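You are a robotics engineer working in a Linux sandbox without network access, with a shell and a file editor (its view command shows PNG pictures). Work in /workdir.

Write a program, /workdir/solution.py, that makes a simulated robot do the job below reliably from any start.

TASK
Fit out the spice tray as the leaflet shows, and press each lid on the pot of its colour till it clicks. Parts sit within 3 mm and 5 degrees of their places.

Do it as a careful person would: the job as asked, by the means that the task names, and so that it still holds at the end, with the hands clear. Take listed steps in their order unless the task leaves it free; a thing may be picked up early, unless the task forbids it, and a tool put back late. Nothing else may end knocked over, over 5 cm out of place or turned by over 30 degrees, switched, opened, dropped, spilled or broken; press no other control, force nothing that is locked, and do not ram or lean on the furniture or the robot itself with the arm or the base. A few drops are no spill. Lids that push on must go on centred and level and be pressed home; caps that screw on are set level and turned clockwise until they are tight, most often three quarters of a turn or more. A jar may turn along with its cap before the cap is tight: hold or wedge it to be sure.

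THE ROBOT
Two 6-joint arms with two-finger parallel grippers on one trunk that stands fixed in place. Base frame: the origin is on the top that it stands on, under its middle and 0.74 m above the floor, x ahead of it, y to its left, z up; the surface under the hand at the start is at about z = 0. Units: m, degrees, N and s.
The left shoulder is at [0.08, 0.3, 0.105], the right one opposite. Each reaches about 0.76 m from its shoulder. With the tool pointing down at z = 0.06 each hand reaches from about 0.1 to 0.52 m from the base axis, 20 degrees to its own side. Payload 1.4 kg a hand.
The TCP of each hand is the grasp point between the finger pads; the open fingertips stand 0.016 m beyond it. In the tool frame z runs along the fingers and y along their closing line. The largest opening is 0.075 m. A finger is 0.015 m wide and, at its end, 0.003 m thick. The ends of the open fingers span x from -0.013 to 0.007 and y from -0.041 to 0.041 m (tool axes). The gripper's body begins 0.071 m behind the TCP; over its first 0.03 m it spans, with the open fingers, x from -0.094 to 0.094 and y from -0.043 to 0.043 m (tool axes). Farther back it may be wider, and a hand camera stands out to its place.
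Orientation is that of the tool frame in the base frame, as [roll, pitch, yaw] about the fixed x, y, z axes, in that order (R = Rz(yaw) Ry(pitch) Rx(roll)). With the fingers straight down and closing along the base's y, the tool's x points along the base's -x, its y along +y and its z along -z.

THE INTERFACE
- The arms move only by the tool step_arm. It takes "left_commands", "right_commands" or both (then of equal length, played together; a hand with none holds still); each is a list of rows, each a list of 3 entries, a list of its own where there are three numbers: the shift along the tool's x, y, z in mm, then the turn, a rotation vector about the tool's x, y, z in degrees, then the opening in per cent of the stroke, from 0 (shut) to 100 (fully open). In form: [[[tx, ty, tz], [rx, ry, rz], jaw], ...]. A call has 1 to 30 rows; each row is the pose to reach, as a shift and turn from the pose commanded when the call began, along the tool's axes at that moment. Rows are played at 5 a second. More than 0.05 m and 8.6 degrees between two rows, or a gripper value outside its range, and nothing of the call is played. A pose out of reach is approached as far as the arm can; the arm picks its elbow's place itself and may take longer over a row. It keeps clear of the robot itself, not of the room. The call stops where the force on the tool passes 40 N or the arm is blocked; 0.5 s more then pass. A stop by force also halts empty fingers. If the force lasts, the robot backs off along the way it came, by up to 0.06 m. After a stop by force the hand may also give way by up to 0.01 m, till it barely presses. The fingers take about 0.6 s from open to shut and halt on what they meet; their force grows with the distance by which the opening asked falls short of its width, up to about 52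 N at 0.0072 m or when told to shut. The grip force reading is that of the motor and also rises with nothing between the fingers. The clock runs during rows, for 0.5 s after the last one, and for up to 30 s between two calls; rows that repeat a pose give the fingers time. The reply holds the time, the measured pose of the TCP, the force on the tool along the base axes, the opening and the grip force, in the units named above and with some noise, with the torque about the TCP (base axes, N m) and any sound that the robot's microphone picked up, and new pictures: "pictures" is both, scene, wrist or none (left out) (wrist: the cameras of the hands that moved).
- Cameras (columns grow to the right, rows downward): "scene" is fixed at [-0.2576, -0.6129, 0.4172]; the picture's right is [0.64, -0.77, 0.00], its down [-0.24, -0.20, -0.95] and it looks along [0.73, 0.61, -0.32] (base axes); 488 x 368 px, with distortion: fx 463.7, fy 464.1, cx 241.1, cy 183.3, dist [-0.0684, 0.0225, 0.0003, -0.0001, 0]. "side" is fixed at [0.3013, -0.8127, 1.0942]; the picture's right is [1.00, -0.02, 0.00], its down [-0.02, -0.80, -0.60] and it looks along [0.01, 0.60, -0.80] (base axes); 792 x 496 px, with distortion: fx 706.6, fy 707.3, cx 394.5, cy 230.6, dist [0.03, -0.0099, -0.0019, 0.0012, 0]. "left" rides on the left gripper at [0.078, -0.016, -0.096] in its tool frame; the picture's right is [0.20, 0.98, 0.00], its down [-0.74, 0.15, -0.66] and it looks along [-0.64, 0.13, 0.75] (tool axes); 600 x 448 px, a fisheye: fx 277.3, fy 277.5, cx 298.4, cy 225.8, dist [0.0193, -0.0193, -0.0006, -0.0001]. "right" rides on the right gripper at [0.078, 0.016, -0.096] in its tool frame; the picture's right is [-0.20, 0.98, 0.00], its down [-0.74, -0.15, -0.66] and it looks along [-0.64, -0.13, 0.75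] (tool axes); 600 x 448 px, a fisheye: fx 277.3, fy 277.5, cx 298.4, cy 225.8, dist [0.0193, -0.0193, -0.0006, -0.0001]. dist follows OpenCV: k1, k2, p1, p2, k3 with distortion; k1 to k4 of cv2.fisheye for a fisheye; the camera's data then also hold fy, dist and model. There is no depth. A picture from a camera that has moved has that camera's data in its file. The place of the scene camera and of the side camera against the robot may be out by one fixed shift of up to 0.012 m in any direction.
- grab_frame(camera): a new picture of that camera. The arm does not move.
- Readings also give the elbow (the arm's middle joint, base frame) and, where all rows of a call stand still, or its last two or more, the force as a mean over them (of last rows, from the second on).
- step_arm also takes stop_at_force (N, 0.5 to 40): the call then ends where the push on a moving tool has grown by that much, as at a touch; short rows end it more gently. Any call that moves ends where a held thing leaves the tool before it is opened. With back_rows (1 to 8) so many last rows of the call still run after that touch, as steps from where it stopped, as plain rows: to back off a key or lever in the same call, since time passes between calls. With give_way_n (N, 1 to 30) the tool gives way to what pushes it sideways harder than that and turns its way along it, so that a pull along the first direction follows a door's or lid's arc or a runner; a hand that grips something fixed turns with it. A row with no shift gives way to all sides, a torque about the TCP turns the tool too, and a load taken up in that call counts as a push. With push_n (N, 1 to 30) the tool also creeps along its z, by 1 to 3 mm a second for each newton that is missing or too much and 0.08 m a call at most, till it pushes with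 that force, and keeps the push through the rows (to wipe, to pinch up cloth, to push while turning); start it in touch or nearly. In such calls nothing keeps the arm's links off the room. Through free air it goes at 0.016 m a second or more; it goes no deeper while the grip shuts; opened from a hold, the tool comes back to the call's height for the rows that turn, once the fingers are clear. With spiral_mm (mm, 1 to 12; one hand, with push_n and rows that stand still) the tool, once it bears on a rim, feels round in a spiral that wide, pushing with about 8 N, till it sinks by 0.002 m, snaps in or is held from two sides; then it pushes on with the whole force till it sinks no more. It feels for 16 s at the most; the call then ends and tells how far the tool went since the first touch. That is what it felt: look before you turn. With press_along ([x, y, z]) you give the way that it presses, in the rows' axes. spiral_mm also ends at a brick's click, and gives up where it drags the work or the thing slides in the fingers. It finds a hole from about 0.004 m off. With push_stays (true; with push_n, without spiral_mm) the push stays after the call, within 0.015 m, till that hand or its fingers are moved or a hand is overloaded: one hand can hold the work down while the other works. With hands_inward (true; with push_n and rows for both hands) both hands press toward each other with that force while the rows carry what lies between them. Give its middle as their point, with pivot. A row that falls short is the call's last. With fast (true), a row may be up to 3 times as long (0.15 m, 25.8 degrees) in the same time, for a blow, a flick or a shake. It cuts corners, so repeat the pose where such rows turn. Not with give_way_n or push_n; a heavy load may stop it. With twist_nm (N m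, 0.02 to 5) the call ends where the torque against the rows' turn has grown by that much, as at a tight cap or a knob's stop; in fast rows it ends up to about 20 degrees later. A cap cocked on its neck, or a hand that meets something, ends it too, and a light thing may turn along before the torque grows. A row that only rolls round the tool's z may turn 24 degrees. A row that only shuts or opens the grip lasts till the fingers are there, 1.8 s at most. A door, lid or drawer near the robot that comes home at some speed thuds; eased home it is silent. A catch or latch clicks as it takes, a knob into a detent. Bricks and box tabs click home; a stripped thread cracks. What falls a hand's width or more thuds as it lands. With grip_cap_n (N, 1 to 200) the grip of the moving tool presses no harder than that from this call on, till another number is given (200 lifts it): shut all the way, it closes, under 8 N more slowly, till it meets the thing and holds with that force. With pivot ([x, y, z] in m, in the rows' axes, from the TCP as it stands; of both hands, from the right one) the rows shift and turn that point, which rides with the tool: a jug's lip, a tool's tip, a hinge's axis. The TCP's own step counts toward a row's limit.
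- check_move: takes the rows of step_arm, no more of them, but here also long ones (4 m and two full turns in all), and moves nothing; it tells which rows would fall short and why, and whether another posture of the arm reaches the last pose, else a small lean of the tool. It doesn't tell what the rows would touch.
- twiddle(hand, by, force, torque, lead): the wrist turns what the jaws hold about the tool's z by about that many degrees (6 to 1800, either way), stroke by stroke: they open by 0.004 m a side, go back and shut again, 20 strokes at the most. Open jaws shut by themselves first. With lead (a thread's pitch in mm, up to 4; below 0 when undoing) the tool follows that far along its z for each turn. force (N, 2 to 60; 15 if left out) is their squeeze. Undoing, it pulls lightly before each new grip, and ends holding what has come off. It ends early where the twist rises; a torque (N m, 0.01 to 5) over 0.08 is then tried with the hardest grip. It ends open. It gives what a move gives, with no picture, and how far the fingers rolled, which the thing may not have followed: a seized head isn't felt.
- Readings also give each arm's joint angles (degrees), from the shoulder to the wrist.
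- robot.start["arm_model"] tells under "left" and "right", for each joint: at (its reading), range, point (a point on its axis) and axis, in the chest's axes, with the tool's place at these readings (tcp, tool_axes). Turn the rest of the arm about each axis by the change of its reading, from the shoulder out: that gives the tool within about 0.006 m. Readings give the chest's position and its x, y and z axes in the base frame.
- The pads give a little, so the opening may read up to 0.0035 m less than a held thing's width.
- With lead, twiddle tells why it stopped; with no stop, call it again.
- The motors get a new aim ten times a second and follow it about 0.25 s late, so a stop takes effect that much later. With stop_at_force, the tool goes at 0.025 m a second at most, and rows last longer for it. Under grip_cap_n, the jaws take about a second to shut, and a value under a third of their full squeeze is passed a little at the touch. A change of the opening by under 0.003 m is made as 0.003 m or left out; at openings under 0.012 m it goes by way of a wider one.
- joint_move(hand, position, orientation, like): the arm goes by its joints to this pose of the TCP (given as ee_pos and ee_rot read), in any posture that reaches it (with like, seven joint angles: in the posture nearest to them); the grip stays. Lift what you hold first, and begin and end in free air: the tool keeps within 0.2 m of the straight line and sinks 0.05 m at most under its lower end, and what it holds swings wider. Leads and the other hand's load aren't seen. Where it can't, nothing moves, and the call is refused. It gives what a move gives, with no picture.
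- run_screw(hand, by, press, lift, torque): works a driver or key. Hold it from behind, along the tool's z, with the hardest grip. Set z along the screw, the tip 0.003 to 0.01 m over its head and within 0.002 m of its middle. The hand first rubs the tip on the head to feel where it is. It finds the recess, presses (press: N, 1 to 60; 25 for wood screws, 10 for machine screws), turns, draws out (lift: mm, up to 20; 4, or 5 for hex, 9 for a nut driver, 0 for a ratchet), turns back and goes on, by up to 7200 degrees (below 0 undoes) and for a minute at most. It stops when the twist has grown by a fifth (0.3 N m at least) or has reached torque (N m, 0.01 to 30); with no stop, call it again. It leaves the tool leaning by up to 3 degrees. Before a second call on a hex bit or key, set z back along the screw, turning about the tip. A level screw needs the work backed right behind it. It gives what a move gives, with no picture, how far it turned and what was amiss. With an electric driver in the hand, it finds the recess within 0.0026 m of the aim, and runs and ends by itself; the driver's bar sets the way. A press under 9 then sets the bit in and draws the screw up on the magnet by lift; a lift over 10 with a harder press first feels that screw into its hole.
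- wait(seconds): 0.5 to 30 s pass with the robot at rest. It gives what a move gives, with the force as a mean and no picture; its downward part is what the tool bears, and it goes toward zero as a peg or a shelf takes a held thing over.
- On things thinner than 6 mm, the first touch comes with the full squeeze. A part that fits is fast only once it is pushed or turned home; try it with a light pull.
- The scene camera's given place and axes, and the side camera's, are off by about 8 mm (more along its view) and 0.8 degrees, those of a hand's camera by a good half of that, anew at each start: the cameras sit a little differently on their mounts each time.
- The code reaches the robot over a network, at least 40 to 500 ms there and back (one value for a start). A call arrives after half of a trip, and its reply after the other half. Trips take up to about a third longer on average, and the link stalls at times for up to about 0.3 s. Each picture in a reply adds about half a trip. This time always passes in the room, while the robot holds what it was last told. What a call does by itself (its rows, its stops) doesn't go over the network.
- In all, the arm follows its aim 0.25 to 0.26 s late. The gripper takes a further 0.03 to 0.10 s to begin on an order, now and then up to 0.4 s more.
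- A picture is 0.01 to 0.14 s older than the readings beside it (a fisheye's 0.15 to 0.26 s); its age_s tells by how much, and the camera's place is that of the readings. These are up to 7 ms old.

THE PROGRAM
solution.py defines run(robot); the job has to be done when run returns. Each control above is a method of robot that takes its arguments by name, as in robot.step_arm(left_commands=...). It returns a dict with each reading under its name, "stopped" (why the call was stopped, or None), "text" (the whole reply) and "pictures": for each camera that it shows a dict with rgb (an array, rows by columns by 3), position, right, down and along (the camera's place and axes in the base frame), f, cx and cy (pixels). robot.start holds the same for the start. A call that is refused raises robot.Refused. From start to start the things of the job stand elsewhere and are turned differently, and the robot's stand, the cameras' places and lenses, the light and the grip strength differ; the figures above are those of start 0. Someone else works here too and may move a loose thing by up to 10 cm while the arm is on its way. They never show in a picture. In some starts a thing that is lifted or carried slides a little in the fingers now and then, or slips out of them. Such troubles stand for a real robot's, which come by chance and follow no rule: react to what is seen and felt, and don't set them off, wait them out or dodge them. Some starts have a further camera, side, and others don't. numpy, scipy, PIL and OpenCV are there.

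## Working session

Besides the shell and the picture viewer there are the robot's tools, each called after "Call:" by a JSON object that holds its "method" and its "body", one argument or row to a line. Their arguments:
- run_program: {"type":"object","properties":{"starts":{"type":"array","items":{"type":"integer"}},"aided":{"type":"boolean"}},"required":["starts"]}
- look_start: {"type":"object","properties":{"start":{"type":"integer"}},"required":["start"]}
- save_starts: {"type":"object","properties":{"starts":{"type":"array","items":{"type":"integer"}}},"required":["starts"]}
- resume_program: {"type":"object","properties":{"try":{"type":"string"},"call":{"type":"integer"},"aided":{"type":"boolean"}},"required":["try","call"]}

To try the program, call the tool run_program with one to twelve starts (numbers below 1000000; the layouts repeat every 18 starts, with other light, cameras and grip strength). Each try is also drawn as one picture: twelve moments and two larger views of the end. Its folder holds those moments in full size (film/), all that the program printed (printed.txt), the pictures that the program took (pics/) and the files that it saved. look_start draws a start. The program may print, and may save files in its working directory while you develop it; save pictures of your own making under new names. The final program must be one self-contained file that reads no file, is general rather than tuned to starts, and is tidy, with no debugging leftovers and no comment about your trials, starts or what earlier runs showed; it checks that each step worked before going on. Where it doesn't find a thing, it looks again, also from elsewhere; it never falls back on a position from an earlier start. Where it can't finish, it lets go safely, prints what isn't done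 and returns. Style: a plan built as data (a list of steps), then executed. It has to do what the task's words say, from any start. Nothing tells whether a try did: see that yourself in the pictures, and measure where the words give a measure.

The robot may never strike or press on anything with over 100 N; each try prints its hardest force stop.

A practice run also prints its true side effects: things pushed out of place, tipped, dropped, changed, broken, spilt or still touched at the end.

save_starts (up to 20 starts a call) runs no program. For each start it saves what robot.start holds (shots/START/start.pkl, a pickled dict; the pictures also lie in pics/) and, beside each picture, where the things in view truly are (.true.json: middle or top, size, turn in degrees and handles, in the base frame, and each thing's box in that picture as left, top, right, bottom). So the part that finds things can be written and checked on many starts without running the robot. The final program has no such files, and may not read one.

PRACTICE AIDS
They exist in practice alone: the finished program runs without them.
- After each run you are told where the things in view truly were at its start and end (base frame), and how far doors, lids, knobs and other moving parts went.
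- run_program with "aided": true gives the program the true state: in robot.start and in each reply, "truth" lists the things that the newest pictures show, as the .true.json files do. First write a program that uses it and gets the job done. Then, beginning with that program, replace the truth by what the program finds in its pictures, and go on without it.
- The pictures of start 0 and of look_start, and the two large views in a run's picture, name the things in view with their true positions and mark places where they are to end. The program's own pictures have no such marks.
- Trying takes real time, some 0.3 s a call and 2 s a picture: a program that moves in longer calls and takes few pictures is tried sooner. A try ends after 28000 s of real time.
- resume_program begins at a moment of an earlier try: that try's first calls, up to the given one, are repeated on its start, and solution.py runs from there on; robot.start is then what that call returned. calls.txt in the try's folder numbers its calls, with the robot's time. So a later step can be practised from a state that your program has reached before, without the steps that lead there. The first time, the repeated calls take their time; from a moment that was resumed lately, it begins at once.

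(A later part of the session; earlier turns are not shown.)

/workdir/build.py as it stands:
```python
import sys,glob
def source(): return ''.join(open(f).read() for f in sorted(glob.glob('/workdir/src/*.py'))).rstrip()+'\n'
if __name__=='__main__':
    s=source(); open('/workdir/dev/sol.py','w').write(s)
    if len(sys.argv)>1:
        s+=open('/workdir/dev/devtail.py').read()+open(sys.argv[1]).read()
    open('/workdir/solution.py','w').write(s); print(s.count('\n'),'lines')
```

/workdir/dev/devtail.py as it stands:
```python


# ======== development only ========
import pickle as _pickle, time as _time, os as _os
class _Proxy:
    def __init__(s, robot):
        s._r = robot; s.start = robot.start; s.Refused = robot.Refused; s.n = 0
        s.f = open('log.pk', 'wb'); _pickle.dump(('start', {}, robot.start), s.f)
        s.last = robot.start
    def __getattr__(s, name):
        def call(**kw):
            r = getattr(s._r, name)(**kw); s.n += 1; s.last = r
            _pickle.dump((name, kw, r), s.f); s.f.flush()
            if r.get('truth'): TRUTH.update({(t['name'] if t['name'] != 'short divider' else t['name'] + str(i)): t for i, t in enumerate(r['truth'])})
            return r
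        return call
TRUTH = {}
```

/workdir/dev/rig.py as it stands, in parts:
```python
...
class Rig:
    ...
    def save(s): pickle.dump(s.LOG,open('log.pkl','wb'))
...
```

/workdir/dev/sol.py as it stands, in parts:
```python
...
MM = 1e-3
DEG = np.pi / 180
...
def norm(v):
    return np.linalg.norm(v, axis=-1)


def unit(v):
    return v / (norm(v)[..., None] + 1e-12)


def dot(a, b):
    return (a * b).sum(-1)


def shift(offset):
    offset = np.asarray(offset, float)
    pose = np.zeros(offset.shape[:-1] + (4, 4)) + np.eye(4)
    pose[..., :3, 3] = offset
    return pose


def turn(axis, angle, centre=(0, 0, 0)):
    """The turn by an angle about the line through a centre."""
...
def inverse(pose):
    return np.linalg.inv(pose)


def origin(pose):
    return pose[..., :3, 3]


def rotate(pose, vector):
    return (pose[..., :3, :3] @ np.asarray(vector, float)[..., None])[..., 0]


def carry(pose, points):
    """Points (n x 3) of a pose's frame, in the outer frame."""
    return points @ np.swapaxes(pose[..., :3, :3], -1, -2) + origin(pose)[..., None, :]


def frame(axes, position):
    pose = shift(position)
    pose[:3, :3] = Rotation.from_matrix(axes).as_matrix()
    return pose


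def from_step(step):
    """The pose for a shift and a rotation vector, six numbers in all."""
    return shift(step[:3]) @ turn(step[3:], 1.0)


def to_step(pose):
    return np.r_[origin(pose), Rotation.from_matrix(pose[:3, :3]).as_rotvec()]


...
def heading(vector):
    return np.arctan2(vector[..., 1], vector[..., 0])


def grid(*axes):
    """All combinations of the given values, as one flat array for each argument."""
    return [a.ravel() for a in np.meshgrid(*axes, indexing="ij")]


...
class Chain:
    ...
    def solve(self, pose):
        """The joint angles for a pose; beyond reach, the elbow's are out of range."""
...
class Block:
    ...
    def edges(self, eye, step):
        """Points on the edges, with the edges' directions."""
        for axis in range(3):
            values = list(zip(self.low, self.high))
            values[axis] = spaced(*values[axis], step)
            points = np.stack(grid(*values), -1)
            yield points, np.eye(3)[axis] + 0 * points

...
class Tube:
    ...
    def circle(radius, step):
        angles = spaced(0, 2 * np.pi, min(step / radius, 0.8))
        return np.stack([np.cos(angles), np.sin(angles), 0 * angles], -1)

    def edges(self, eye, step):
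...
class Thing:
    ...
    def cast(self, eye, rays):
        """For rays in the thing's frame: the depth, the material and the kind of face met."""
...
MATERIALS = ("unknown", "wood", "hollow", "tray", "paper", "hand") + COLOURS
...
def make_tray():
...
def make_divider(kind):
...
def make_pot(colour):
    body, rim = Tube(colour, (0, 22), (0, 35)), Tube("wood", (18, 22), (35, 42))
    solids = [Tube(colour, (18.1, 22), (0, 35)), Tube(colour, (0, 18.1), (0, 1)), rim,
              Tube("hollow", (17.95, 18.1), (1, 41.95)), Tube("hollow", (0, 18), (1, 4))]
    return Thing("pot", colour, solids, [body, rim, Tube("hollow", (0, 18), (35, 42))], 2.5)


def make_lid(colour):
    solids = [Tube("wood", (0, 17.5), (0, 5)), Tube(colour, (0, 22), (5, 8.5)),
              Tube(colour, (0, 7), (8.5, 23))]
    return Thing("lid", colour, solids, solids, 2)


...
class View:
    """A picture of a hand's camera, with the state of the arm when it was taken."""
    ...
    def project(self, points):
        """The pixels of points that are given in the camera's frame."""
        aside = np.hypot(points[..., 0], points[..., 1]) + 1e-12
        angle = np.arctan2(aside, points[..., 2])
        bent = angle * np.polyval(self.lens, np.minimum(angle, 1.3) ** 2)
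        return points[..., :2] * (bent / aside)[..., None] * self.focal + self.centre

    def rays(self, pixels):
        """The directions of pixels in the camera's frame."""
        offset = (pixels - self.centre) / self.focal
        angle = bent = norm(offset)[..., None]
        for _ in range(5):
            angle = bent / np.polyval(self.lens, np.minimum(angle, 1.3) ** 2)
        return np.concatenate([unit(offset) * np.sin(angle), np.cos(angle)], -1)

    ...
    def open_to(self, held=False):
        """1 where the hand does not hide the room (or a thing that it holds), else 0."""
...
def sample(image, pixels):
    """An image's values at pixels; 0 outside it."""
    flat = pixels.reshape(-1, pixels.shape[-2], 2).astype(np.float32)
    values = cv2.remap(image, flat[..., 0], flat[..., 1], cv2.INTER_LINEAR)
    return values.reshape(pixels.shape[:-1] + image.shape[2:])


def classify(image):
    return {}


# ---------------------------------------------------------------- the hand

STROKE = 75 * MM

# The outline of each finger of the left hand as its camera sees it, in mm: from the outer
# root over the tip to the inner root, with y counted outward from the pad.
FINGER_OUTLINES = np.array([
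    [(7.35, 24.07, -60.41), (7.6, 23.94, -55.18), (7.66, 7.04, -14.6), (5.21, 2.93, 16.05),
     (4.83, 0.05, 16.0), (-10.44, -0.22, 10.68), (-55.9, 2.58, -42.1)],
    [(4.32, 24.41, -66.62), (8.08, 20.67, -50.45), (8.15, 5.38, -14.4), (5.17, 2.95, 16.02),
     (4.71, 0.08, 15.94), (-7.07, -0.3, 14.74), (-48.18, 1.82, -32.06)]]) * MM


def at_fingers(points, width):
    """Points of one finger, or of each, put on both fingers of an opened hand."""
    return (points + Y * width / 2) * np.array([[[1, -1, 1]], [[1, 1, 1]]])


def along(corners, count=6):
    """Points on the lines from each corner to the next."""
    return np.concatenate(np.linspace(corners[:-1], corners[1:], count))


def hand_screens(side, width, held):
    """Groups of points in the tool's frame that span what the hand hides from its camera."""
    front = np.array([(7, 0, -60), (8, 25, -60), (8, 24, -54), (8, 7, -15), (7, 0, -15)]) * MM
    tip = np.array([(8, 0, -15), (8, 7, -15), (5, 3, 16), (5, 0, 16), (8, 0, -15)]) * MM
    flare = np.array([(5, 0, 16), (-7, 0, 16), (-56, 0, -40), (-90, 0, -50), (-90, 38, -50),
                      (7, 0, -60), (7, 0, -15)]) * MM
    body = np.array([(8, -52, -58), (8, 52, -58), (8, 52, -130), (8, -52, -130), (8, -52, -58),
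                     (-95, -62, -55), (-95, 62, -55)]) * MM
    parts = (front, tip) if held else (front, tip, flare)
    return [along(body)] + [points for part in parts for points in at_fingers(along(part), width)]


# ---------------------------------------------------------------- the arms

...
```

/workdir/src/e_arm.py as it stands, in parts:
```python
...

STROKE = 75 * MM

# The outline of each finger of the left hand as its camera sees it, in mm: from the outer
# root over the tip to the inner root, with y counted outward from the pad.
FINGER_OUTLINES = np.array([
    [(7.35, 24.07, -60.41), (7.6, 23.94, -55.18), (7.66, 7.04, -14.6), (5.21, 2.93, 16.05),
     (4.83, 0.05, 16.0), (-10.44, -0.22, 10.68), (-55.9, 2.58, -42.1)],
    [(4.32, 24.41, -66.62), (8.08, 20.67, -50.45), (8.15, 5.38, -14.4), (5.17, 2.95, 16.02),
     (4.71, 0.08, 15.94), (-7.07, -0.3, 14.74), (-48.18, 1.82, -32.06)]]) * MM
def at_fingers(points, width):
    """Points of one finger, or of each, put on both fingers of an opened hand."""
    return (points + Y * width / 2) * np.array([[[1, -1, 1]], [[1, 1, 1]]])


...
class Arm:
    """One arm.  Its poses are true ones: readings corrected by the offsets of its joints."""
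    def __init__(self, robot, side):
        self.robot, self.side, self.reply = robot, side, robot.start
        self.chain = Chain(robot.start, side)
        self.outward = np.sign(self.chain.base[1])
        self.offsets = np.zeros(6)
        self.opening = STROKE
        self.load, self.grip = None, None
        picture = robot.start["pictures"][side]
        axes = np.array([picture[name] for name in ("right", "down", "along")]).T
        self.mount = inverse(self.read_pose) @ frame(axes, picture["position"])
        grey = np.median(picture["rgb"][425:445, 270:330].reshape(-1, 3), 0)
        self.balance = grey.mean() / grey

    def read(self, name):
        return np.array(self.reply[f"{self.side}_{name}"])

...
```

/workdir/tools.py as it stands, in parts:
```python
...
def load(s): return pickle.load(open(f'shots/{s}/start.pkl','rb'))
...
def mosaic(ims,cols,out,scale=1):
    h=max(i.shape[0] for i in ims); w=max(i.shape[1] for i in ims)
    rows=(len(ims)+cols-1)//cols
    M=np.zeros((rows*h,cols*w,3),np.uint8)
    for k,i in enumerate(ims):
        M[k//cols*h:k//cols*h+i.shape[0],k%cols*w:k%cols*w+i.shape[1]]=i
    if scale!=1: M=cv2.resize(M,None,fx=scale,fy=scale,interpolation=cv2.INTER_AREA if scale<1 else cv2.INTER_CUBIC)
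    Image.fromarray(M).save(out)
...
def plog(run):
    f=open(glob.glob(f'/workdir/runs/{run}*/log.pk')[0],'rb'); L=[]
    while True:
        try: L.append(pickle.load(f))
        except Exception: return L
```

```bash
cd /workdir; python - <<'EOF'
s=open('src/c_vision.py').read()
i=s.index('def classify')
s=s[:i]+'''def classify(image):
    hue, saturation, value = cv2.split(cv2.cvtColor(image / 255, cv2.COLOR_RGB2HSV))
    def near(h, dh, s, ds):
        return np.exp(-(((hue - h + 180) % 360 - 180) / dh) ** 4 - ((saturation - s) / ds) ** 4)
    return {"tray": near(21, 9, 0.57, 0.2), "wood": near(38, 8, 0.45, 0.2)}


# ---------------------------------------------------------------- fitting models to pictures

def pixel_normals(view, local, points, tangents):
    """The pixels of edge points, and the directions across the edges there."""
    pixels = view.project(carry(local, points))
    ahead = unit(view.project(carry(local, points + 0.1 * MM * tangents)) - pixels)
    return pixels, ahead[:, ::-1] * [1, -1]


def hidden(view, rays, depths, others):
    """Which points (rays in the camera's frame, and depths) lie behind other things."""
    behind = np.zeros(len(rays), bool)
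    for other in others:
        camera = inverse(other.pose) @ view.pose
        towards, turned = other.middle - origin(camera), rotate(camera, rays)
        near = norm(np.cross(turned, towards)) < other.radius
        if near.any():
            behind[near] |= other.cast(origin(camera), turned[near])[0] < depths[near] - MM
    return behind


def visible_edges(view, thing, pose, others):
    """Points on the edges that a view shows clearly, their directions and the two materials."""
    local = inverse(view.pose) @ pose
    eye = origin(inverse(local))
    points, tangents = map(np.concatenate, zip(*(
        edge for solid in thing.solids for edge in solid.edges(eye, thing.step))))
    pixels, across = pixel_normals(view, local, points, tangents)
    probes = view.rays(pixels + np.array([-1.5, -0.04, 0.04, 1.5])[:, None, None] * across)
    depth, material, face = (values.reshape(4, -1) for values in
                             thing.cast(eye, probes.reshape(-1, 3) @ local[:3, :3]))
    surface, distance = 3 * material + face, norm(points - eye)
    keep = ((abs(depth[1:3].min(0) - distance) < 2 * MM)
            & ((surface[1] != surface[2]) | (abs(depth[1] - depth[2]) > 3 * MM))
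            & (surface[0] == surface[1]) & (surface[2] == surface[3])
            & (sample(view.open_to(thing is view.arm.load), pixels) > 0.9))
    keep[keep] = ~hidden(view, probes[1, keep], distance[keep], others)
    return points[keep], tangents[keep], material[1:3, keep]


def seek_edges(view, pixels, across, sides, span):
    """How far from each pixel its edge lies, and how clear it is.

    Over a wide span the edge is where the expected materials meet, over a narrow one
    where the colour changes most.
    """
    offsets = np.arange(-span - 2, span + 2.1, 0.5)
    lines = pixels[:, None] + offsets[:, None] * across[:, None]
    if span > 3:
        profile = sum(sample(view.likeness[MATERIALS[m]], lines)
                      * (1.0 * (sides[1] == m) - (sides[0] == m))[:, None]
                      for m in set(sides.ravel()) - {0}) + 0 * lines[..., 0]
        strength = sum(np.roll(profile, -k, 1) - np.roll(profile, k, 1) for k in (2, 4)) / 1.5
    else:
        sideways = (across[:, ::-1] * [1, -1])[:, None]
        profile = sum(sample(view.image, lines + k * sideways) for k in (-1, 0, 1)) / 3
        strength = (norm(np.roll(profile, -1, 1) - np.roll(profile, 1, 1))
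                    / (norm(profile) + 100) - 0.012) / 0.04
    best = 4 + (strength * np.exp(-0.5 * (offsets / span) ** 2))[:, 4:-4].argmax(1)
    before, peak, after = (strength[np.arange(len(best)), best + k] for k in (-1, 0, 1))
    refined = np.clip((after - before) / np.maximum(2 * peak - before - after, 1e-6), -2, 2)
    return offsets[best] + refined / 4, np.clip(peak, 0, 1)


def fit_edges(views, edges_of, pose, anchor, spread, spans):
    """Move a pose till its edges lie on those in the views.

    The spread tells how far the pose may be out along and about the anchor's axes.
    Returns the pose and the share of its edges that the views bear out.
    """
    step, stiffness = np.zeros(6), np.diag(np.array(spread) ** -2.0)
    for span in spans:
        poses = np.array([anchor @ from_step(step + nudge) @ inverse(anchor) @ pose
                          for nudge in 1e-4 * np.eye(7, 6, -1)])
        found = []
        for view in views:
            local = inverse(view.pose) @ poses
            points, tangents, sides = edges_of(view, poses[0])
            if len(points):
                pixels, across = pixel_normals(view, local[0], points, tangents)
                slopes = dot(view.project(carry(local[1:], points)) - pixels, across).T / 1e-4
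                found.append((slopes, *seek_edges(view, pixels, across, sides, span)))
        if sum(len(part[0]) for part in found) < 20:
            return pose, 0.0
        slopes, gaps, clarity = map(np.concatenate, zip(*found))
        change = np.zeros(6)
        for width in span * np.array([1, 0.6, 0.4, 0.3, 0.2, 0.2, 0.2, 0.2]):
            weights = clarity / (1 + ((gaps - slopes @ change) / width) ** 2) / (span / 2) ** 2
            change = np.linalg.solve(slopes.T * weights @ slopes + stiffness,
                                     slopes.T * weights @ gaps - stiffness @ step)
        step += change
    support = np.mean(clarity * (abs(gaps - slopes @ change) < 0.4 * span))
    return anchor @ from_step(step) @ inverse(anchor) @ pose, support


def fit(views, thing, pose, spread, others=(), spans=(10, 6, 4, 3, 2, 2), axes=np.eye(4)):
    """Fit a thing to views; the spread is in mm and degrees, along and about the given axes."""
    anchor = frame(axes[:3, :3], origin(pose @ shift(thing.middle)))
    return fit_edges(views, lambda view, now: visible_edges(view, thing, now, others), pose,
                     anchor, np.array(spread) * np.repeat([MM, DEG], 3), spans)


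'''
open('src/c_vision.py','w').write(s)
EOF
cat > src/f_calibration.py <<'EOF'
# ---------------------------------------------------------------- calibration

def calibrate_camera(arm, picture):
    """Find where the camera truly sits on the hand, from the open fingers in its picture."""
    view = View(arm, picture)
    outlines = FINGER_OUTLINES if arm.outward > 0 else FINGER_OUTLINES[::-1]
    points, tangents = [], []
    for sign, corners in zip((1, -1), at_fingers(outlines, view.width)):
        for a, b, count in zip(corners, corners[1:], (6, 18, 12, 2, 5, 22)):
            points += list(np.linspace(a, b, count + 2)[1:-1])
            tangents += [sign * unit(b - a)] * count
    points, tangents = np.array(points), np.array(tangents)

    grey = np.median(view.image[GREY_PATCH])
    bright = view.image.mean(2)
    dull = np.exp(-(np.ptp(view.image, axis=2) / (3 + 0.1 * bright)) ** 2)
    dark = (dull * np.clip(3 - bright / grey, 0, 1)).astype(np.float32)
    _, across = pixel_normals(view, inverse(arm.mount), points, tangents)
    shifts = np.stack(grid(*[np.arange(-17.5, 17.6, 1.25) * MM] * 3), -1)
    pixels = view.project(carry(inverse(arm.mount) @ shift(shifts), points))
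    scores = (sample(dark, pixels - 2.5 * across) - sample(dark, pixels + 2.5 * across)).mean(1)
    tool, support = fit_edges([view], lambda *_: (points, tangents, None),
                              view.tool @ shift(shifts[scores.argmax()]), view.pose,
                              [5 * MM] * 3 + [0.4 * DEG] * 3, (3, 3, 2, 2, 1.5, 1.5))
    if support > 0.4:
        arm.mount = inverse(tool) @ view.pose
    return support > 0.4


def calibrate_joints(arms, sightings):
    """Find the joints' offsets from sightings of the level tray; return the tray's pose.

    A sighting is a view and the tray's pose in the frame of its camera.
    """
    def tray_pose(values):
        return shift([*values[:2], 0]) @ turn(Z, values[2])

    def misfit(values):
        for arm, offsets in zip(arms, values[3:].reshape(-1, 6)):
            arm.offsets = offsets
        errors = np.array([to_step(inverse(tray_pose(values)) @ view.pose @ seen)
                           for view, seen in sightings]) / np.repeat([0.8 * MM, 0.3 * DEG], 3)
        return np.r_[errors.ravel() / (1 + errors.ravel() ** 2 / 9) ** 0.25, values[3:] / (1.5 * DEG)]

    first = sightings[0][0].pose @ sightings[0][1]
    guess = np.r_[origin(first)[:2], heading(first[:3, 0]), np.zeros(6 * len(arms))]
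    values = least_squares(misfit, guess).x
    misfit(values)
    return tray_pose(values)


EOF
python - <<'EOF'
s=open('/workdir/src/e_arm.py').read()
s=s.replace('picture["rgb"][425:445, 270:330]','picture["rgb"][GREY_PATCH]').replace('STROKE = 75 * MM\n','STROKE = 75 * MM\nGREY_PATCH = np.s_[425:445, 270:330]\n')
open('/workdir/src/e_arm.py','w').write(s)
EOF
cat > dev/off.py <<'EOF'
"""offline helpers"""
import sys,os; sys.path[:0]=['/workdir','/workdir/dev']; os.chdir('/workdir')
import build; open('/workdir/dev/sol.py','w').write(build.source())
from sol import *
import sol
from tools import *
np.set_printoptions(precision=2,suppress=True,linewidth=180)
class Fake:
    def __init__(s,start): s.start=start
def setup(run,cal=True):
    L=plog(run); rb=Fake(L[0][2]); arms={h:Arm(rb,h) for h in ('left','right')}
    for h,a in arms.items():
        if cal and not calibrate_camera(a,rb.start['pictures'][h]): print('finger fit failed',run,h)
    return L,arms
def view_at(L,arms,i,h=None):
    r=L[i][2]; h=h or [k for k in r['pictures'] if k in arms][0]; arms[h].reply=r; return View(arms[h],r['pictures'][h])
def all_views(L,arms): return [view_at(L,arms,i,h) for i in range(1,len(L)) for h in arms if h in (L[i][2].get('pictures') or {})]
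def make(t):
    n=t['name'].split()
    if n[-1]=='tray': th=make_tray()
    elif n[-1]=='divider': th=make_divider(t['name'])
    elif n[-1]=='pot': th=make_pot(n[0])
    elif n[-1]=='lid': th=make_lid(n[0])
    else: return None
    th.pose=shift(t['centre'])@turn(Z,t['yaw']*DEG)@shift(-th.middle); th.t=t; return th
def overlay(v,items,scale=2,box=None,g=.75):
    a=(255*(np.clip(v.image,0,255)/255)**g).astype(np.uint8); x0,y0,x1,y1=box or (0,0,600,448)
    x0=max(0,x0);y0=max(0,y0)
    a=cv2.resize(a[y0:y1,x0:x1],None,fx=scale,fy=scale,interpolation=cv2.INTER_CUBIC)
    for th,pose in items:
        p,_,_=visible_edges(v,th,pose,[])
        for u in v.project(carry(inverse(v.pose)@pose,p)):
            c=(int(round((u[0]-x0+.5)*scale-.5)),int(round((u[1]-y0+.5)*scale-.5))); cv2.circle(a,c,1 if scale>2 else 0,(0,255,255),-1)
    return a
def around(v,th,pose,r=60):
    u=v.project(origin(inverse(v.pose)@pose@shift(th.middle))); u=np.clip(u,[r,r],[600-r,448-r]).astype(int); return (u[0]-r,u[1]-r,u[0]+r,u[1]+r)
def mmdeg(s): return np.r_[s[:3]/MM,s[3:]/DEG]
RUNS=['007_start%d'%s for s in (20,21,22,23,24,26,30,31,32,33,34,35)]
EOF
cat > dev/t_cal.py <<'EOF'
from off import *
import time
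OUT={}
for run in RUNS:
    t0=time.time(); L,arms=setup(run); V=all_views(L,arms); T=[make(t) for t in L[0][2]['truth']]; tray=[t for t in T if t and t.kind=='tray'][0]
    S=[];sup=[]
    for k,v in enumerate(V):
        if k%7>=3:
            p,s=fit([v],tray,tray.pose,[15,15,10,2,2,3],spans=(30,20,10,6,4,3,2,2)); sup.append(s)
            if s>.4: S.append((v,inverse(v.pose)@p))
    P=calibrate_joints(list(arms.values()),S)
    E=np.array([mmdeg(to_step(inverse(P)@v.pose@s)) for v,s in S])
    print(run,np.array(sup),'tray err',mmdeg(to_step(P@shift(-0*Z)))[:2]-origin(tray.pose)[:2]/MM,'rms',np.sqrt((E**2).mean(0)),'%.1fs'%(time.time()-t0))
    OUT[run]=({h:(a.mount,a.offsets) for h,a in arms.items()},P)
pickle.dump(OUT,open('dev/cal.pkl','wb'))
mosaic([overlay(v,[(tray,v.pose@s)],2,(130,0,470,230)) for v,s in S[:4]],2,'pics/m.png')
EOF
python dev/t_cal.py
```

```text
007_start20 [0.84 0.4  0.79 0.84 0.82 0.86 0.75 0.79] tray err [-6.95  3.36] rms [12.09  1.02  0.8   0.11  0.6   0.25] 2.9s
007_start21 [0.71 0.85 0.74 0.77 0.66 0.81 0.71 0.7 ] tray err [11.19  3.86] rms [1.33 1.35 2.58 0.27 0.27 0.35] 2.9s
007_start22 [0.79 0.81 0.72 0.78 0.79 0.87 0.73 0.73] tray err [ 6.46 -3.19] rms [1.   1.23 0.99 0.12 0.23 0.22] 3.0s
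007_start23 [0.75 0.88 0.69 0.75 0.77 0.85 0.79 0.74] tray err [-2.85 13.96] rms [1.04 1.09 1.34 0.17 0.23 0.21] 2.9s
007_start24 [0.81 0.86 0.8  0.72 0.9  0.88 0.79 0.78] tray err [ 2.5  -7.49] rms [0.86 1.19 1.66 0.33 0.19 0.23] 2.8s
007_start26 [0.8  0.86 0.76 0.69 0.82 0.86 0.72 0.72] tray err [-9.91 -3.72] rms [0.87 0.89 1.52 0.31 0.12 0.15] 2.9s
007_start30 [0.87 0.91 0.81 0.77 0.86 0.88 0.72 0.7 ] tray err [-2.82  1.39] rms [1.15 1.19 1.24 0.32 0.12 0.18] 2.7s
007_start31 [0.74 0.85 0.77 0.75 0.81 0.89 0.73 0.73] tray err [-7.12 -3.77] rms [0.76 0.84 1.04 0.14 0.21 0.18] 2.9s
007_start32 [0.69 0.85 0.7  0.74 0.69 0.81 0.62 0.67] tray err [11.68 -2.71] rms [1.11 1.21 1.56 0.24 0.23 0.24] 2.9s
007_start33 [0.8  0.91 0.78 0.79 0.83 0.86 0.79 0.81] tray err [-0.29 -2.33] rms [0.7  0.88 1.06 0.07 0.27 0.2 ] 2.9s
007_start34 [0.82 0.89 0.86 0.79 0.68 0.75 0.6  0.71] tray err [ 2.14 -6.44] rms [0.68 0.94 1.83 0.13 0.17 0.15] 2.8s
007_start35 [0.81 0.74 0.76 0.82 0.74 0.84 0.74 0.75] tray err [11.46 -6.83] rms [0.97 1.12 0.87 0.13 0.15 0.24] 2.9s
```

```bash
cd /workdir; cat > dev/t_lab.py <<'EOF'
from off import *
import time
def classify0(image):
    hue, sat, val = cv2.split(cv2.cvtColor(image / 255, cv2.COLOR_RGB2HSV))
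    def near(h, dh, s, ds): return np.exp(-(((hue - h + 180) % 360 - 180) / dh) ** 4 - ((sat - s) / ds) ** 4)
    loc=cv2.medianBlur((val*255).clip(0,255).astype(np.uint8),91)/255.
    return {"tray": near(21, 9, 0.57, 0.2), "wood": near(38, 8, 0.45, 0.2),'hollow':near(35,12,.5,.25),'red':near(0,12,.8,.3),'orange':near(24,9,.9,.2),'yellow':near(48,9,.9,.25),'green':near(130,20,.7,.25),'blue':near(218,15,.75,.3),
      'black':(np.clip((.8-val/(loc+1e-3))*4,0,1)*np.exp(-(sat/.25)**4)).astype(np.float32),'paper':(np.clip((val-.5)*8,0,1)*np.exp(-(sat/.15)**4)).astype(np.float32)}
sol.classify=classify0
CAL=pickle.load(open('dev/cal.pkl','rb')); FITS={}
for run in RUNS:
    L,arms=setup(run,False)
    for h,a in arms.items(): a.mount,a.offsets=CAL[run][0][h]
    V=all_views(L,arms); T=[t for t in map(make,L[0][2]['truth']) if t]; tray=[t for t in T if t.kind=='tray'][0]
    D=CAL[run][1]@inverse(tray.pose)
    if D[0,0]<0: D=CAL[run][1]@turn(Z,np.pi)@inverse(tray.pose)
    T=[t for t in T if t.t['tilt']<3]
    for t in T: t.true=t.pose; t.pose=D@t.pose
    E=[]; F=[]
    for k,v in enumerate(V):
        for j,t in enumerate(T):
            c=origin(inverse(v.pose)@t.pose@shift(t.middle))
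            if norm(c)>.33 or sample(v.open_to(),v.project(c[None]))[0]<.5: continue
            p,s=fit([v],t,t.pose,[8,8,3,1,1,1],[o for o in T if o is not t],spans=(14,10,6,4,3,2,2))
            if s>.5:
                F.append((k,t.t,p,s))
                if t.kind in('pot','lid') and k%7<4: E.append(np.r_[k,(origin(p)-origin(t.true))/MM])
    E=np.array(E); FITS[run]=F
    print(run,len(F),*[f"{n} mean {E[m,1:].mean(0).round(1)} sd {E[m,1:].std(0).round(1)}" for n,m in (('L',E[:,0]<7),('R',E[:,0]>=7))])
pickle.dump(FITS,open('dev/fits.pkl','wb'))
EOF
python dev/t_lab.py
```

```text
007_start20 42 L mean [-12.1   5.2  -0.4] sd [1.8 2.  0.6] R mean [-2.2  0.5 -2.7] sd [2.  1.5 1.1]
007_start21 42 L mean [ 6.5  4.3 -0.2] sd [1.6 0.7 1.3] R mean [10.9 -0.9 -3.2] sd [2.3 0.7 2.3]
007_start22 40 L mean [ 7.2 -0.4 -1.1] sd [2.  1.  1.4] R mean [ 2.3 -6.  -3.9] sd [2.4 2.  1.7]
007_start23 36 L mean [-20.   12.9   0.1] sd [5.4 2.8 2. ] R mean [ 6.4 17.5 -4. ] sd [2.7 3.  0.8]
007_start24 40 L mean [ 6.9 -3.3 -2. ] sd [3.2 1.9 2. ] R mean [-1.3 -9.5 -3.7] sd [1.7 3.1 1. ]
007_start26 34 L mean [-8.   0.2 -0.2] sd [1.  0.6 1.4] R mean [-13.5  -7.1  -2.3] sd [0.9 1.4 0.6]
007_start30 42 L mean [-3.9  2.8 -2.1] sd [1.  0.3 1.2] R mean [-6.2  0.3 -2.1] sd [2.4 3.4 1.1]
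007_start31 31 L mean [-5.3 -0.1 -0.5] sd [2.  1.6 1.5] R mean [-9.3 -6.7 -2.9] sd [0.4 1.8 0.7]
007_start32 40 L mean [11.3 -0.1 -1.7] sd [0.8 0.8 1.3] R mean [ 9.6 -4.5 -2.4] sd [1.9 1.4 0.8]
007_start33 34 L mean [-0.1  1.5 -1.6] sd [1.5 1.1 1.1] R mean [-3.6 -4.6 -3.3] sd [3.  1.7 0.8]
007_start34 35 L mean [ 4.4 -2.4 -1.2] sd [1.7 0.8 1.4] R mean [-1.3 -7.1 -1.1] sd [1.2 2.3 0.9]
007_start35 27 L mean [13.6 -3.5 -0.5] sd [3.2 1.7 1.2] R mean [  4.  -11.9  -3.2] sd [3.1 2.4 1.6]
```

```bash
cd /workdir; cat > dev/t_col.py <<'EOF'
from off import *
CAL=pickle.load(open('dev/cal.pkl','rb')); FITS=pickle.load(open('dev/fits.pkl','rb'))
px=np.stack(np.meshgrid(np.arange(600.),np.arange(448.)),-1)
D=[]
for ri,run in enumerate(RUNS):
    L,arms=setup(run,False)
    for h,a in arms.items(): a.mount,a.offsets=CAL[run][0][h]
    V=all_views(L,arms)
    print(run,[ (a.balance.round(2)) for a in arms.values()],[int(np.median(v.image[GREY_PATCH])) for v in V], np.array([np.median(v.image[GREY_PATCH],(0,1))[0]/np.median(v.image[GREY_PATCH],(0,1))[2] for v in V]).std().round(3))
    for k,t,p,s in FITS[run]:
        v=V[k]; th=make(t); x0,y0,x1,y1=around(v,th,p,60 if th.kind in('pot','lid') else 110); P=px[y0:y1,x0:x1]
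        loc=inverse(v.pose)@p; d,m,f=th.cast(origin(inverse(loc)),v.rays(P.reshape(-1,2))@loc[:3,:3]); m=m.reshape(P.shape[:2]).astype(np.uint8)
        ok=(cv2.erode(m,np.ones((3,3)))==cv2.dilate(m,np.ones((3,3))))&(v.open_to()[y0:y1,x0:x1]>0)&(m>0)
        c=v.image[y0:y1,x0:x1][ok]; mm=m[ok]; i=np.random.permutation(len(c))[:400]
        D.append(np.c_[c[i],mm[i],np.full(len(i),2*ri+(k>=7)),np.full(len(i),['pot','lid','tray'].index(th.kind) if th.kind in('pot','lid','tray') else 3)])
D=np.concatenate(D); np.save('dev/col.npy',D)
hsv=cv2.cvtColor((D[None,:,:3]/255).astype(np.float32),cv2.COLOR_RGB2HSV)[0]
for m in range(1,len(MATERIALS)):
  for kd in range(4):
    s=(D[:,3]==m)&(D[:,5]==kd)
    if s.sum()>100:
        h=(hsv[s,0]+60)%360-60; q=[5,25,50,75,95]
        cams=[np.median(np.c_[h,hsv[s,1:]][D[s,4]==c],0) for c in np.unique(D[s,4])]
        print(MATERIALS[m],kd,'h',np.percentile(h,q).round(0),'s',np.percentile(hsv[s,1],q),'v',np.percentile(hsv[s,2],q),'cam range',np.min(cams,0),np.max(cams,0))
EOF
python dev/t_col.py
```

```text
007_start20 [array([1., 1., 1.]), array([0.99, 0.99, 1.03])] [43, 43, 43, 47, 32, 38, 74, 44, 46, 40, 47, 35, 43, 70] 0.034
007_start21 [array([0.99, 0.99, 1.02]), array([0.94, 1.  , 1.07])] [31, 29, 28, 40, 28, 35, 56, 30, 30, 26, 32, 22, 29, 44] 0.042
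007_start22 [array([0.98, 0.98, 1.04]), array([0.99, 0.99, 1.02])] [29, 36, 31, 34, 24, 25, 47, 29, 28, 28, 34, 21, 29, 45] 0.037
007_start23 [array([0.96, 1.  , 1.05]), array([0.97, 0.99, 1.05])] [35, 36, 33, 43, 24, 29, 56, 33, 33, 32, 33, 19, 25, 38] 0.055
007_start24 [array([0.97, 0.99, 1.04]), array([1.  , 0.98, 1.02])] [45, 43, 37, 52, 34, 39, 62, 37, 36, 33, 42, 28, 37, 65] 0.028
007_start26 [array([0.93, 0.98, 1.11]), array([0.94, 0.98, 1.09])] [42, 32, 28, 48, 33, 43, 55, 36, 36, 35, 39, 25, 34, 52] 0.039
007_start30 [array([0.92, 1.03, 1.07]), array([0.96, 1.01, 1.04])] [29, 27, 22, 36, 24, 25, 38, 32, 21, 25, 42, 23, 31, 59] 0.041
007_start31 [array([0.94, 0.99, 1.08]), array([0.96, 0.98, 1.06])] [27, 38, 30, 29, 23, 20, 40, 35, 43, 40, 32, 24, 24, 44] 0.043
007_start32 [array([0.96, 1.  , 1.04]), array([1.06, 0.99, 0.96])] [24, 27, 21, 29, 19, 20, 37, 24, 27, 26, 26, 16, 20, 39] 0.034
007_start33 [array([0.94, 0.98, 1.09]), array([0.95, 1.01, 1.05])] [40, 42, 36, 43, 27, 26, 47, 47, 43, 41, 45, 38, 40, 52] 0.026
007_start34 [array([0.97, 0.97, 1.07]), array([0.94, 0.98, 1.09])] [36, 46, 38, 34, 33, 26, 45, 35, 41, 37, 31, 26, 26, 45] 0.025
007_start35 [array([0.99, 0.99, 1.02]), array([1., 1., 1.])] [28, 33, 32, 41, 18, 36, 61, 33, 34, 28, 43, 20, 29, 47] 0.047
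wood 0 h [32. 34. 36. 37. 40.] s [0.37 0.41 0.45 0.49 0.55] v [0.36 0.45 0.52 0.6  0.71] cam range [33.51  0.43  0.43] [38.67  0.48  0.71]
wood 3 h [35. 37. 38. 40. 44.] s [0.33 0.39 0.41 0.43 0.46] v [0.26 0.41 0.5  0.59 0.74] cam range [35.81  0.39  0.44] [42.32  0.42  0.72]
hollow 0 h [28. 33. 34. 36. 38.] s [0.47 0.53 0.59 0.7  0.86] v [0.06 0.13 0.19 0.25 0.35] cam range [31.53  0.52  0.13] [37.3  0.7  0.3]
tray 2 h [21. 23. 24. 25. 26.] s [0.52 0.56 0.59 0.63 0.74] v [0.12 0.2  0.27 0.33 0.43] cam range [22.5   0.56  0.2 ] [26.18  0.63  0.4 ]
green 0 h [108. 123. 127. 129. 131.] s [0.28 0.43 0.49 0.54 0.59] v [0.14 0.22 0.27 0.32 0.41] cam range [114.11   0.38   0.21] [130.19   0.56   0.36]
green 1 h [120. 124. 126. 128. 131.] s [0.36 0.42 0.46 0.51 0.58] v [0.21 0.25 0.28 0.32 0.41] cam range [125.19   0.45   0.24] [128.22   0.48   0.38]
yellow 0 h [35. 42. 45. 46. 67.] s [0.08 0.55 0.79 0.91 0.97] v [0.21 0.32 0.39 0.51 0.64] cam range [36.28  0.54  0.37] [46.46  0.88  0.42]
yellow 1 h [42. 44. 45. 46. 47.] s [0.65 0.77 0.82 0.87 0.95] v [0.41 0.54 0.63 0.75 0.88] cam range [43.3   0.77  0.47] [46.36  0.86  0.8 ]
red 0 h [1. 2. 3. 4. 9.] s [0.42 0.6  0.68 0.75 0.79] v [0.23 0.34 0.42 0.49 0.59] cam range [1.51 0.58 0.28] [6.69 0.75 0.51]
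red 1 h [1. 2. 2. 3. 5.] s [0.54 0.64 0.69 0.74 0.81] v [0.31 0.39 0.44 0.5  0.63] cam range [1.36 0.62 0.39] [3.72 0.71 0.61]
black 0 h [-15.  24.  41.  71. 128.] s [0.01 0.03 0.05 0.09 0.26] v [0.09 0.11 0.13 0.15 0.21] cam range [10.12  0.04  0.1 ] [115.52   0.15   0.15]
black 1 h [-37.   8.  34.  75. 272.] s [0.01 0.03 0.05 0.07 0.11] v [0.08 0.12 0.15 0.18 0.26] cam range [8.24 0.04 0.12] [63.68  0.07  0.2 ]
orange 0 h [19. 21. 23. 24. 25.] s [0.57 0.74 0.81 0.85 0.92] v [0.28 0.42 0.53 0.64 0.83] cam range [20.84  0.68  0.36] [23.75  0.89  0.79]
orange 1 h [20. 21. 22. 23. 24.] s [0.68 0.78 0.82 0.85 0.93] v [0.41 0.49 0.56 0.64 0.75] cam range [21.11  0.8   0.5 ] [23.22  0.85  0.69]
blue 0 h [213. 220. 221. 222. 224.] s [0.36 0.58 0.67 0.72 0.75] v [0.21 0.3  0.37 0.43 0.56] cam range [218.91   0.54   0.23] [221.81   0.69   0.55]
blue 1 h [221. 222. 223. 223. 224.] s [0.53 0.59 0.63 0.67 0.74] v [0.31 0.38 0.43 0.48 0.56] cam range [221.54   0.59   0.3 ] [223.57   0.65   0.51]
```

```bash
cd /workdir; cat > dev/t_col2.py <<'EOF'
from off import *
CAL=pickle.load(open('dev/cal.pkl','rb')); FITS=pickle.load(open('dev/fits.pkl','rb'))
ims=[];ims2=[]
for ri,run in enumerate(RUNS):
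    L,arms=setup(run,False)
    for h,a in arms.items(): a.mount,a.offsets=CAL[run][0][h]
    V=all_views(L,arms); o=[]
    for k in (0,1,2,7,8,9):
        v=V[k]; h,s,val=cv2.split(cv2.cvtColor(v.image/255,cv2.COLOR_RGB2HSV)); g=(abs(h-125)<25)&(s>.12)&(v.open_to()>0)
        o.append('%.2f-%.2f/%.2f'%(np.median(s[g]),np.percentile(s[g],93),np.median(val[g])))
    print(run[4:],*o)
    for k,v in enumerate(V):
        if k in (0,1):
            for t in map(make,L[0][2]['truth']):
                if t and t.name=='black lid':
                    x0,y0,x1,y1=around(v,t,t.pose,70); ims.append(v.image[y0:y1,x0:x1].clip(0,255).astype(np.uint8))
        if k in (7,9):
            for t in map(make,L[0][2]['truth']):
                if t and t.name=='green pot':
                    x0,y0,x1,y1=around(v,t,t.pose,70); ims2.append(v.image[y0:y1,x0:x1].clip(0,255).astype(np.uint8))
mosaic([bright(i,.8) for i in ims+ims2],12,'pics/m.png')
EOF
python dev/t_col2.py
```

```text
start20 0.19-0.22/0.39 0.20-0.23/0.35 0.19-0.22/0.39 0.20-0.22/0.35 0.20-0.22/0.36 0.20-0.23/0.30
start21 0.20-0.23/0.25 0.21-0.24/0.25 0.20-0.24/0.27 0.21-0.24/0.25 0.21-0.24/0.25 0.21-0.24/0.25
start22 0.21-0.23/0.29 0.21-0.23/0.32 0.21-0.23/0.32 0.20-0.23/0.24 0.20-0.23/0.25 0.21-0.24/0.23
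start23 0.23-0.25/0.32 0.23-0.26/0.32 0.23-0.26/0.32 0.20-0.23/0.31 0.20-0.23/0.31 0.20-0.23/0.31
start24 0.21-0.23/0.41 0.21-0.23/0.40 0.21-0.23/0.40 0.20-0.23/0.34 0.20-0.23/0.36 0.21-0.23/0.33
start26 0.20-0.23/0.30 0.21-0.23/0.28 0.21-0.24/0.26 0.21-0.24/0.27 0.22-0.25/0.26 0.21-0.24/0.29
start30 0.24-0.26/0.29 0.24-0.27/0.27 0.24-0.26/0.30 0.23-0.25/0.25 0.23-0.25/0.25 0.23-0.25/0.26
start31 0.21-0.24/0.29 0.22-0.24/0.30 0.22-0.24/0.28 0.20-0.23/0.28 0.20-0.23/0.29 0.21-0.24/0.24
start32 0.22-0.24/0.23 0.22-0.24/0.23 0.22-0.25/0.22 0.22-0.25/0.22 0.22-0.24/0.25 0.23-0.25/0.21
start33 0.20-0.23/0.32 0.21-0.24/0.28 0.21-0.24/0.28 0.22-0.25/0.34 0.22-0.25/0.37 0.22-0.25/0.33
start34 0.20-0.23/0.37 0.21-0.23/0.38 0.21-0.23/0.35 0.22-0.25/0.32 0.21-0.24/0.36 0.22-0.25/0.31
start35 0.20-0.23/0.25 0.20-0.24/0.24 0.20-0.24/0.25 0.21-0.24/0.27 0.21-0.24/0.27 0.21-0.24/0.24
```

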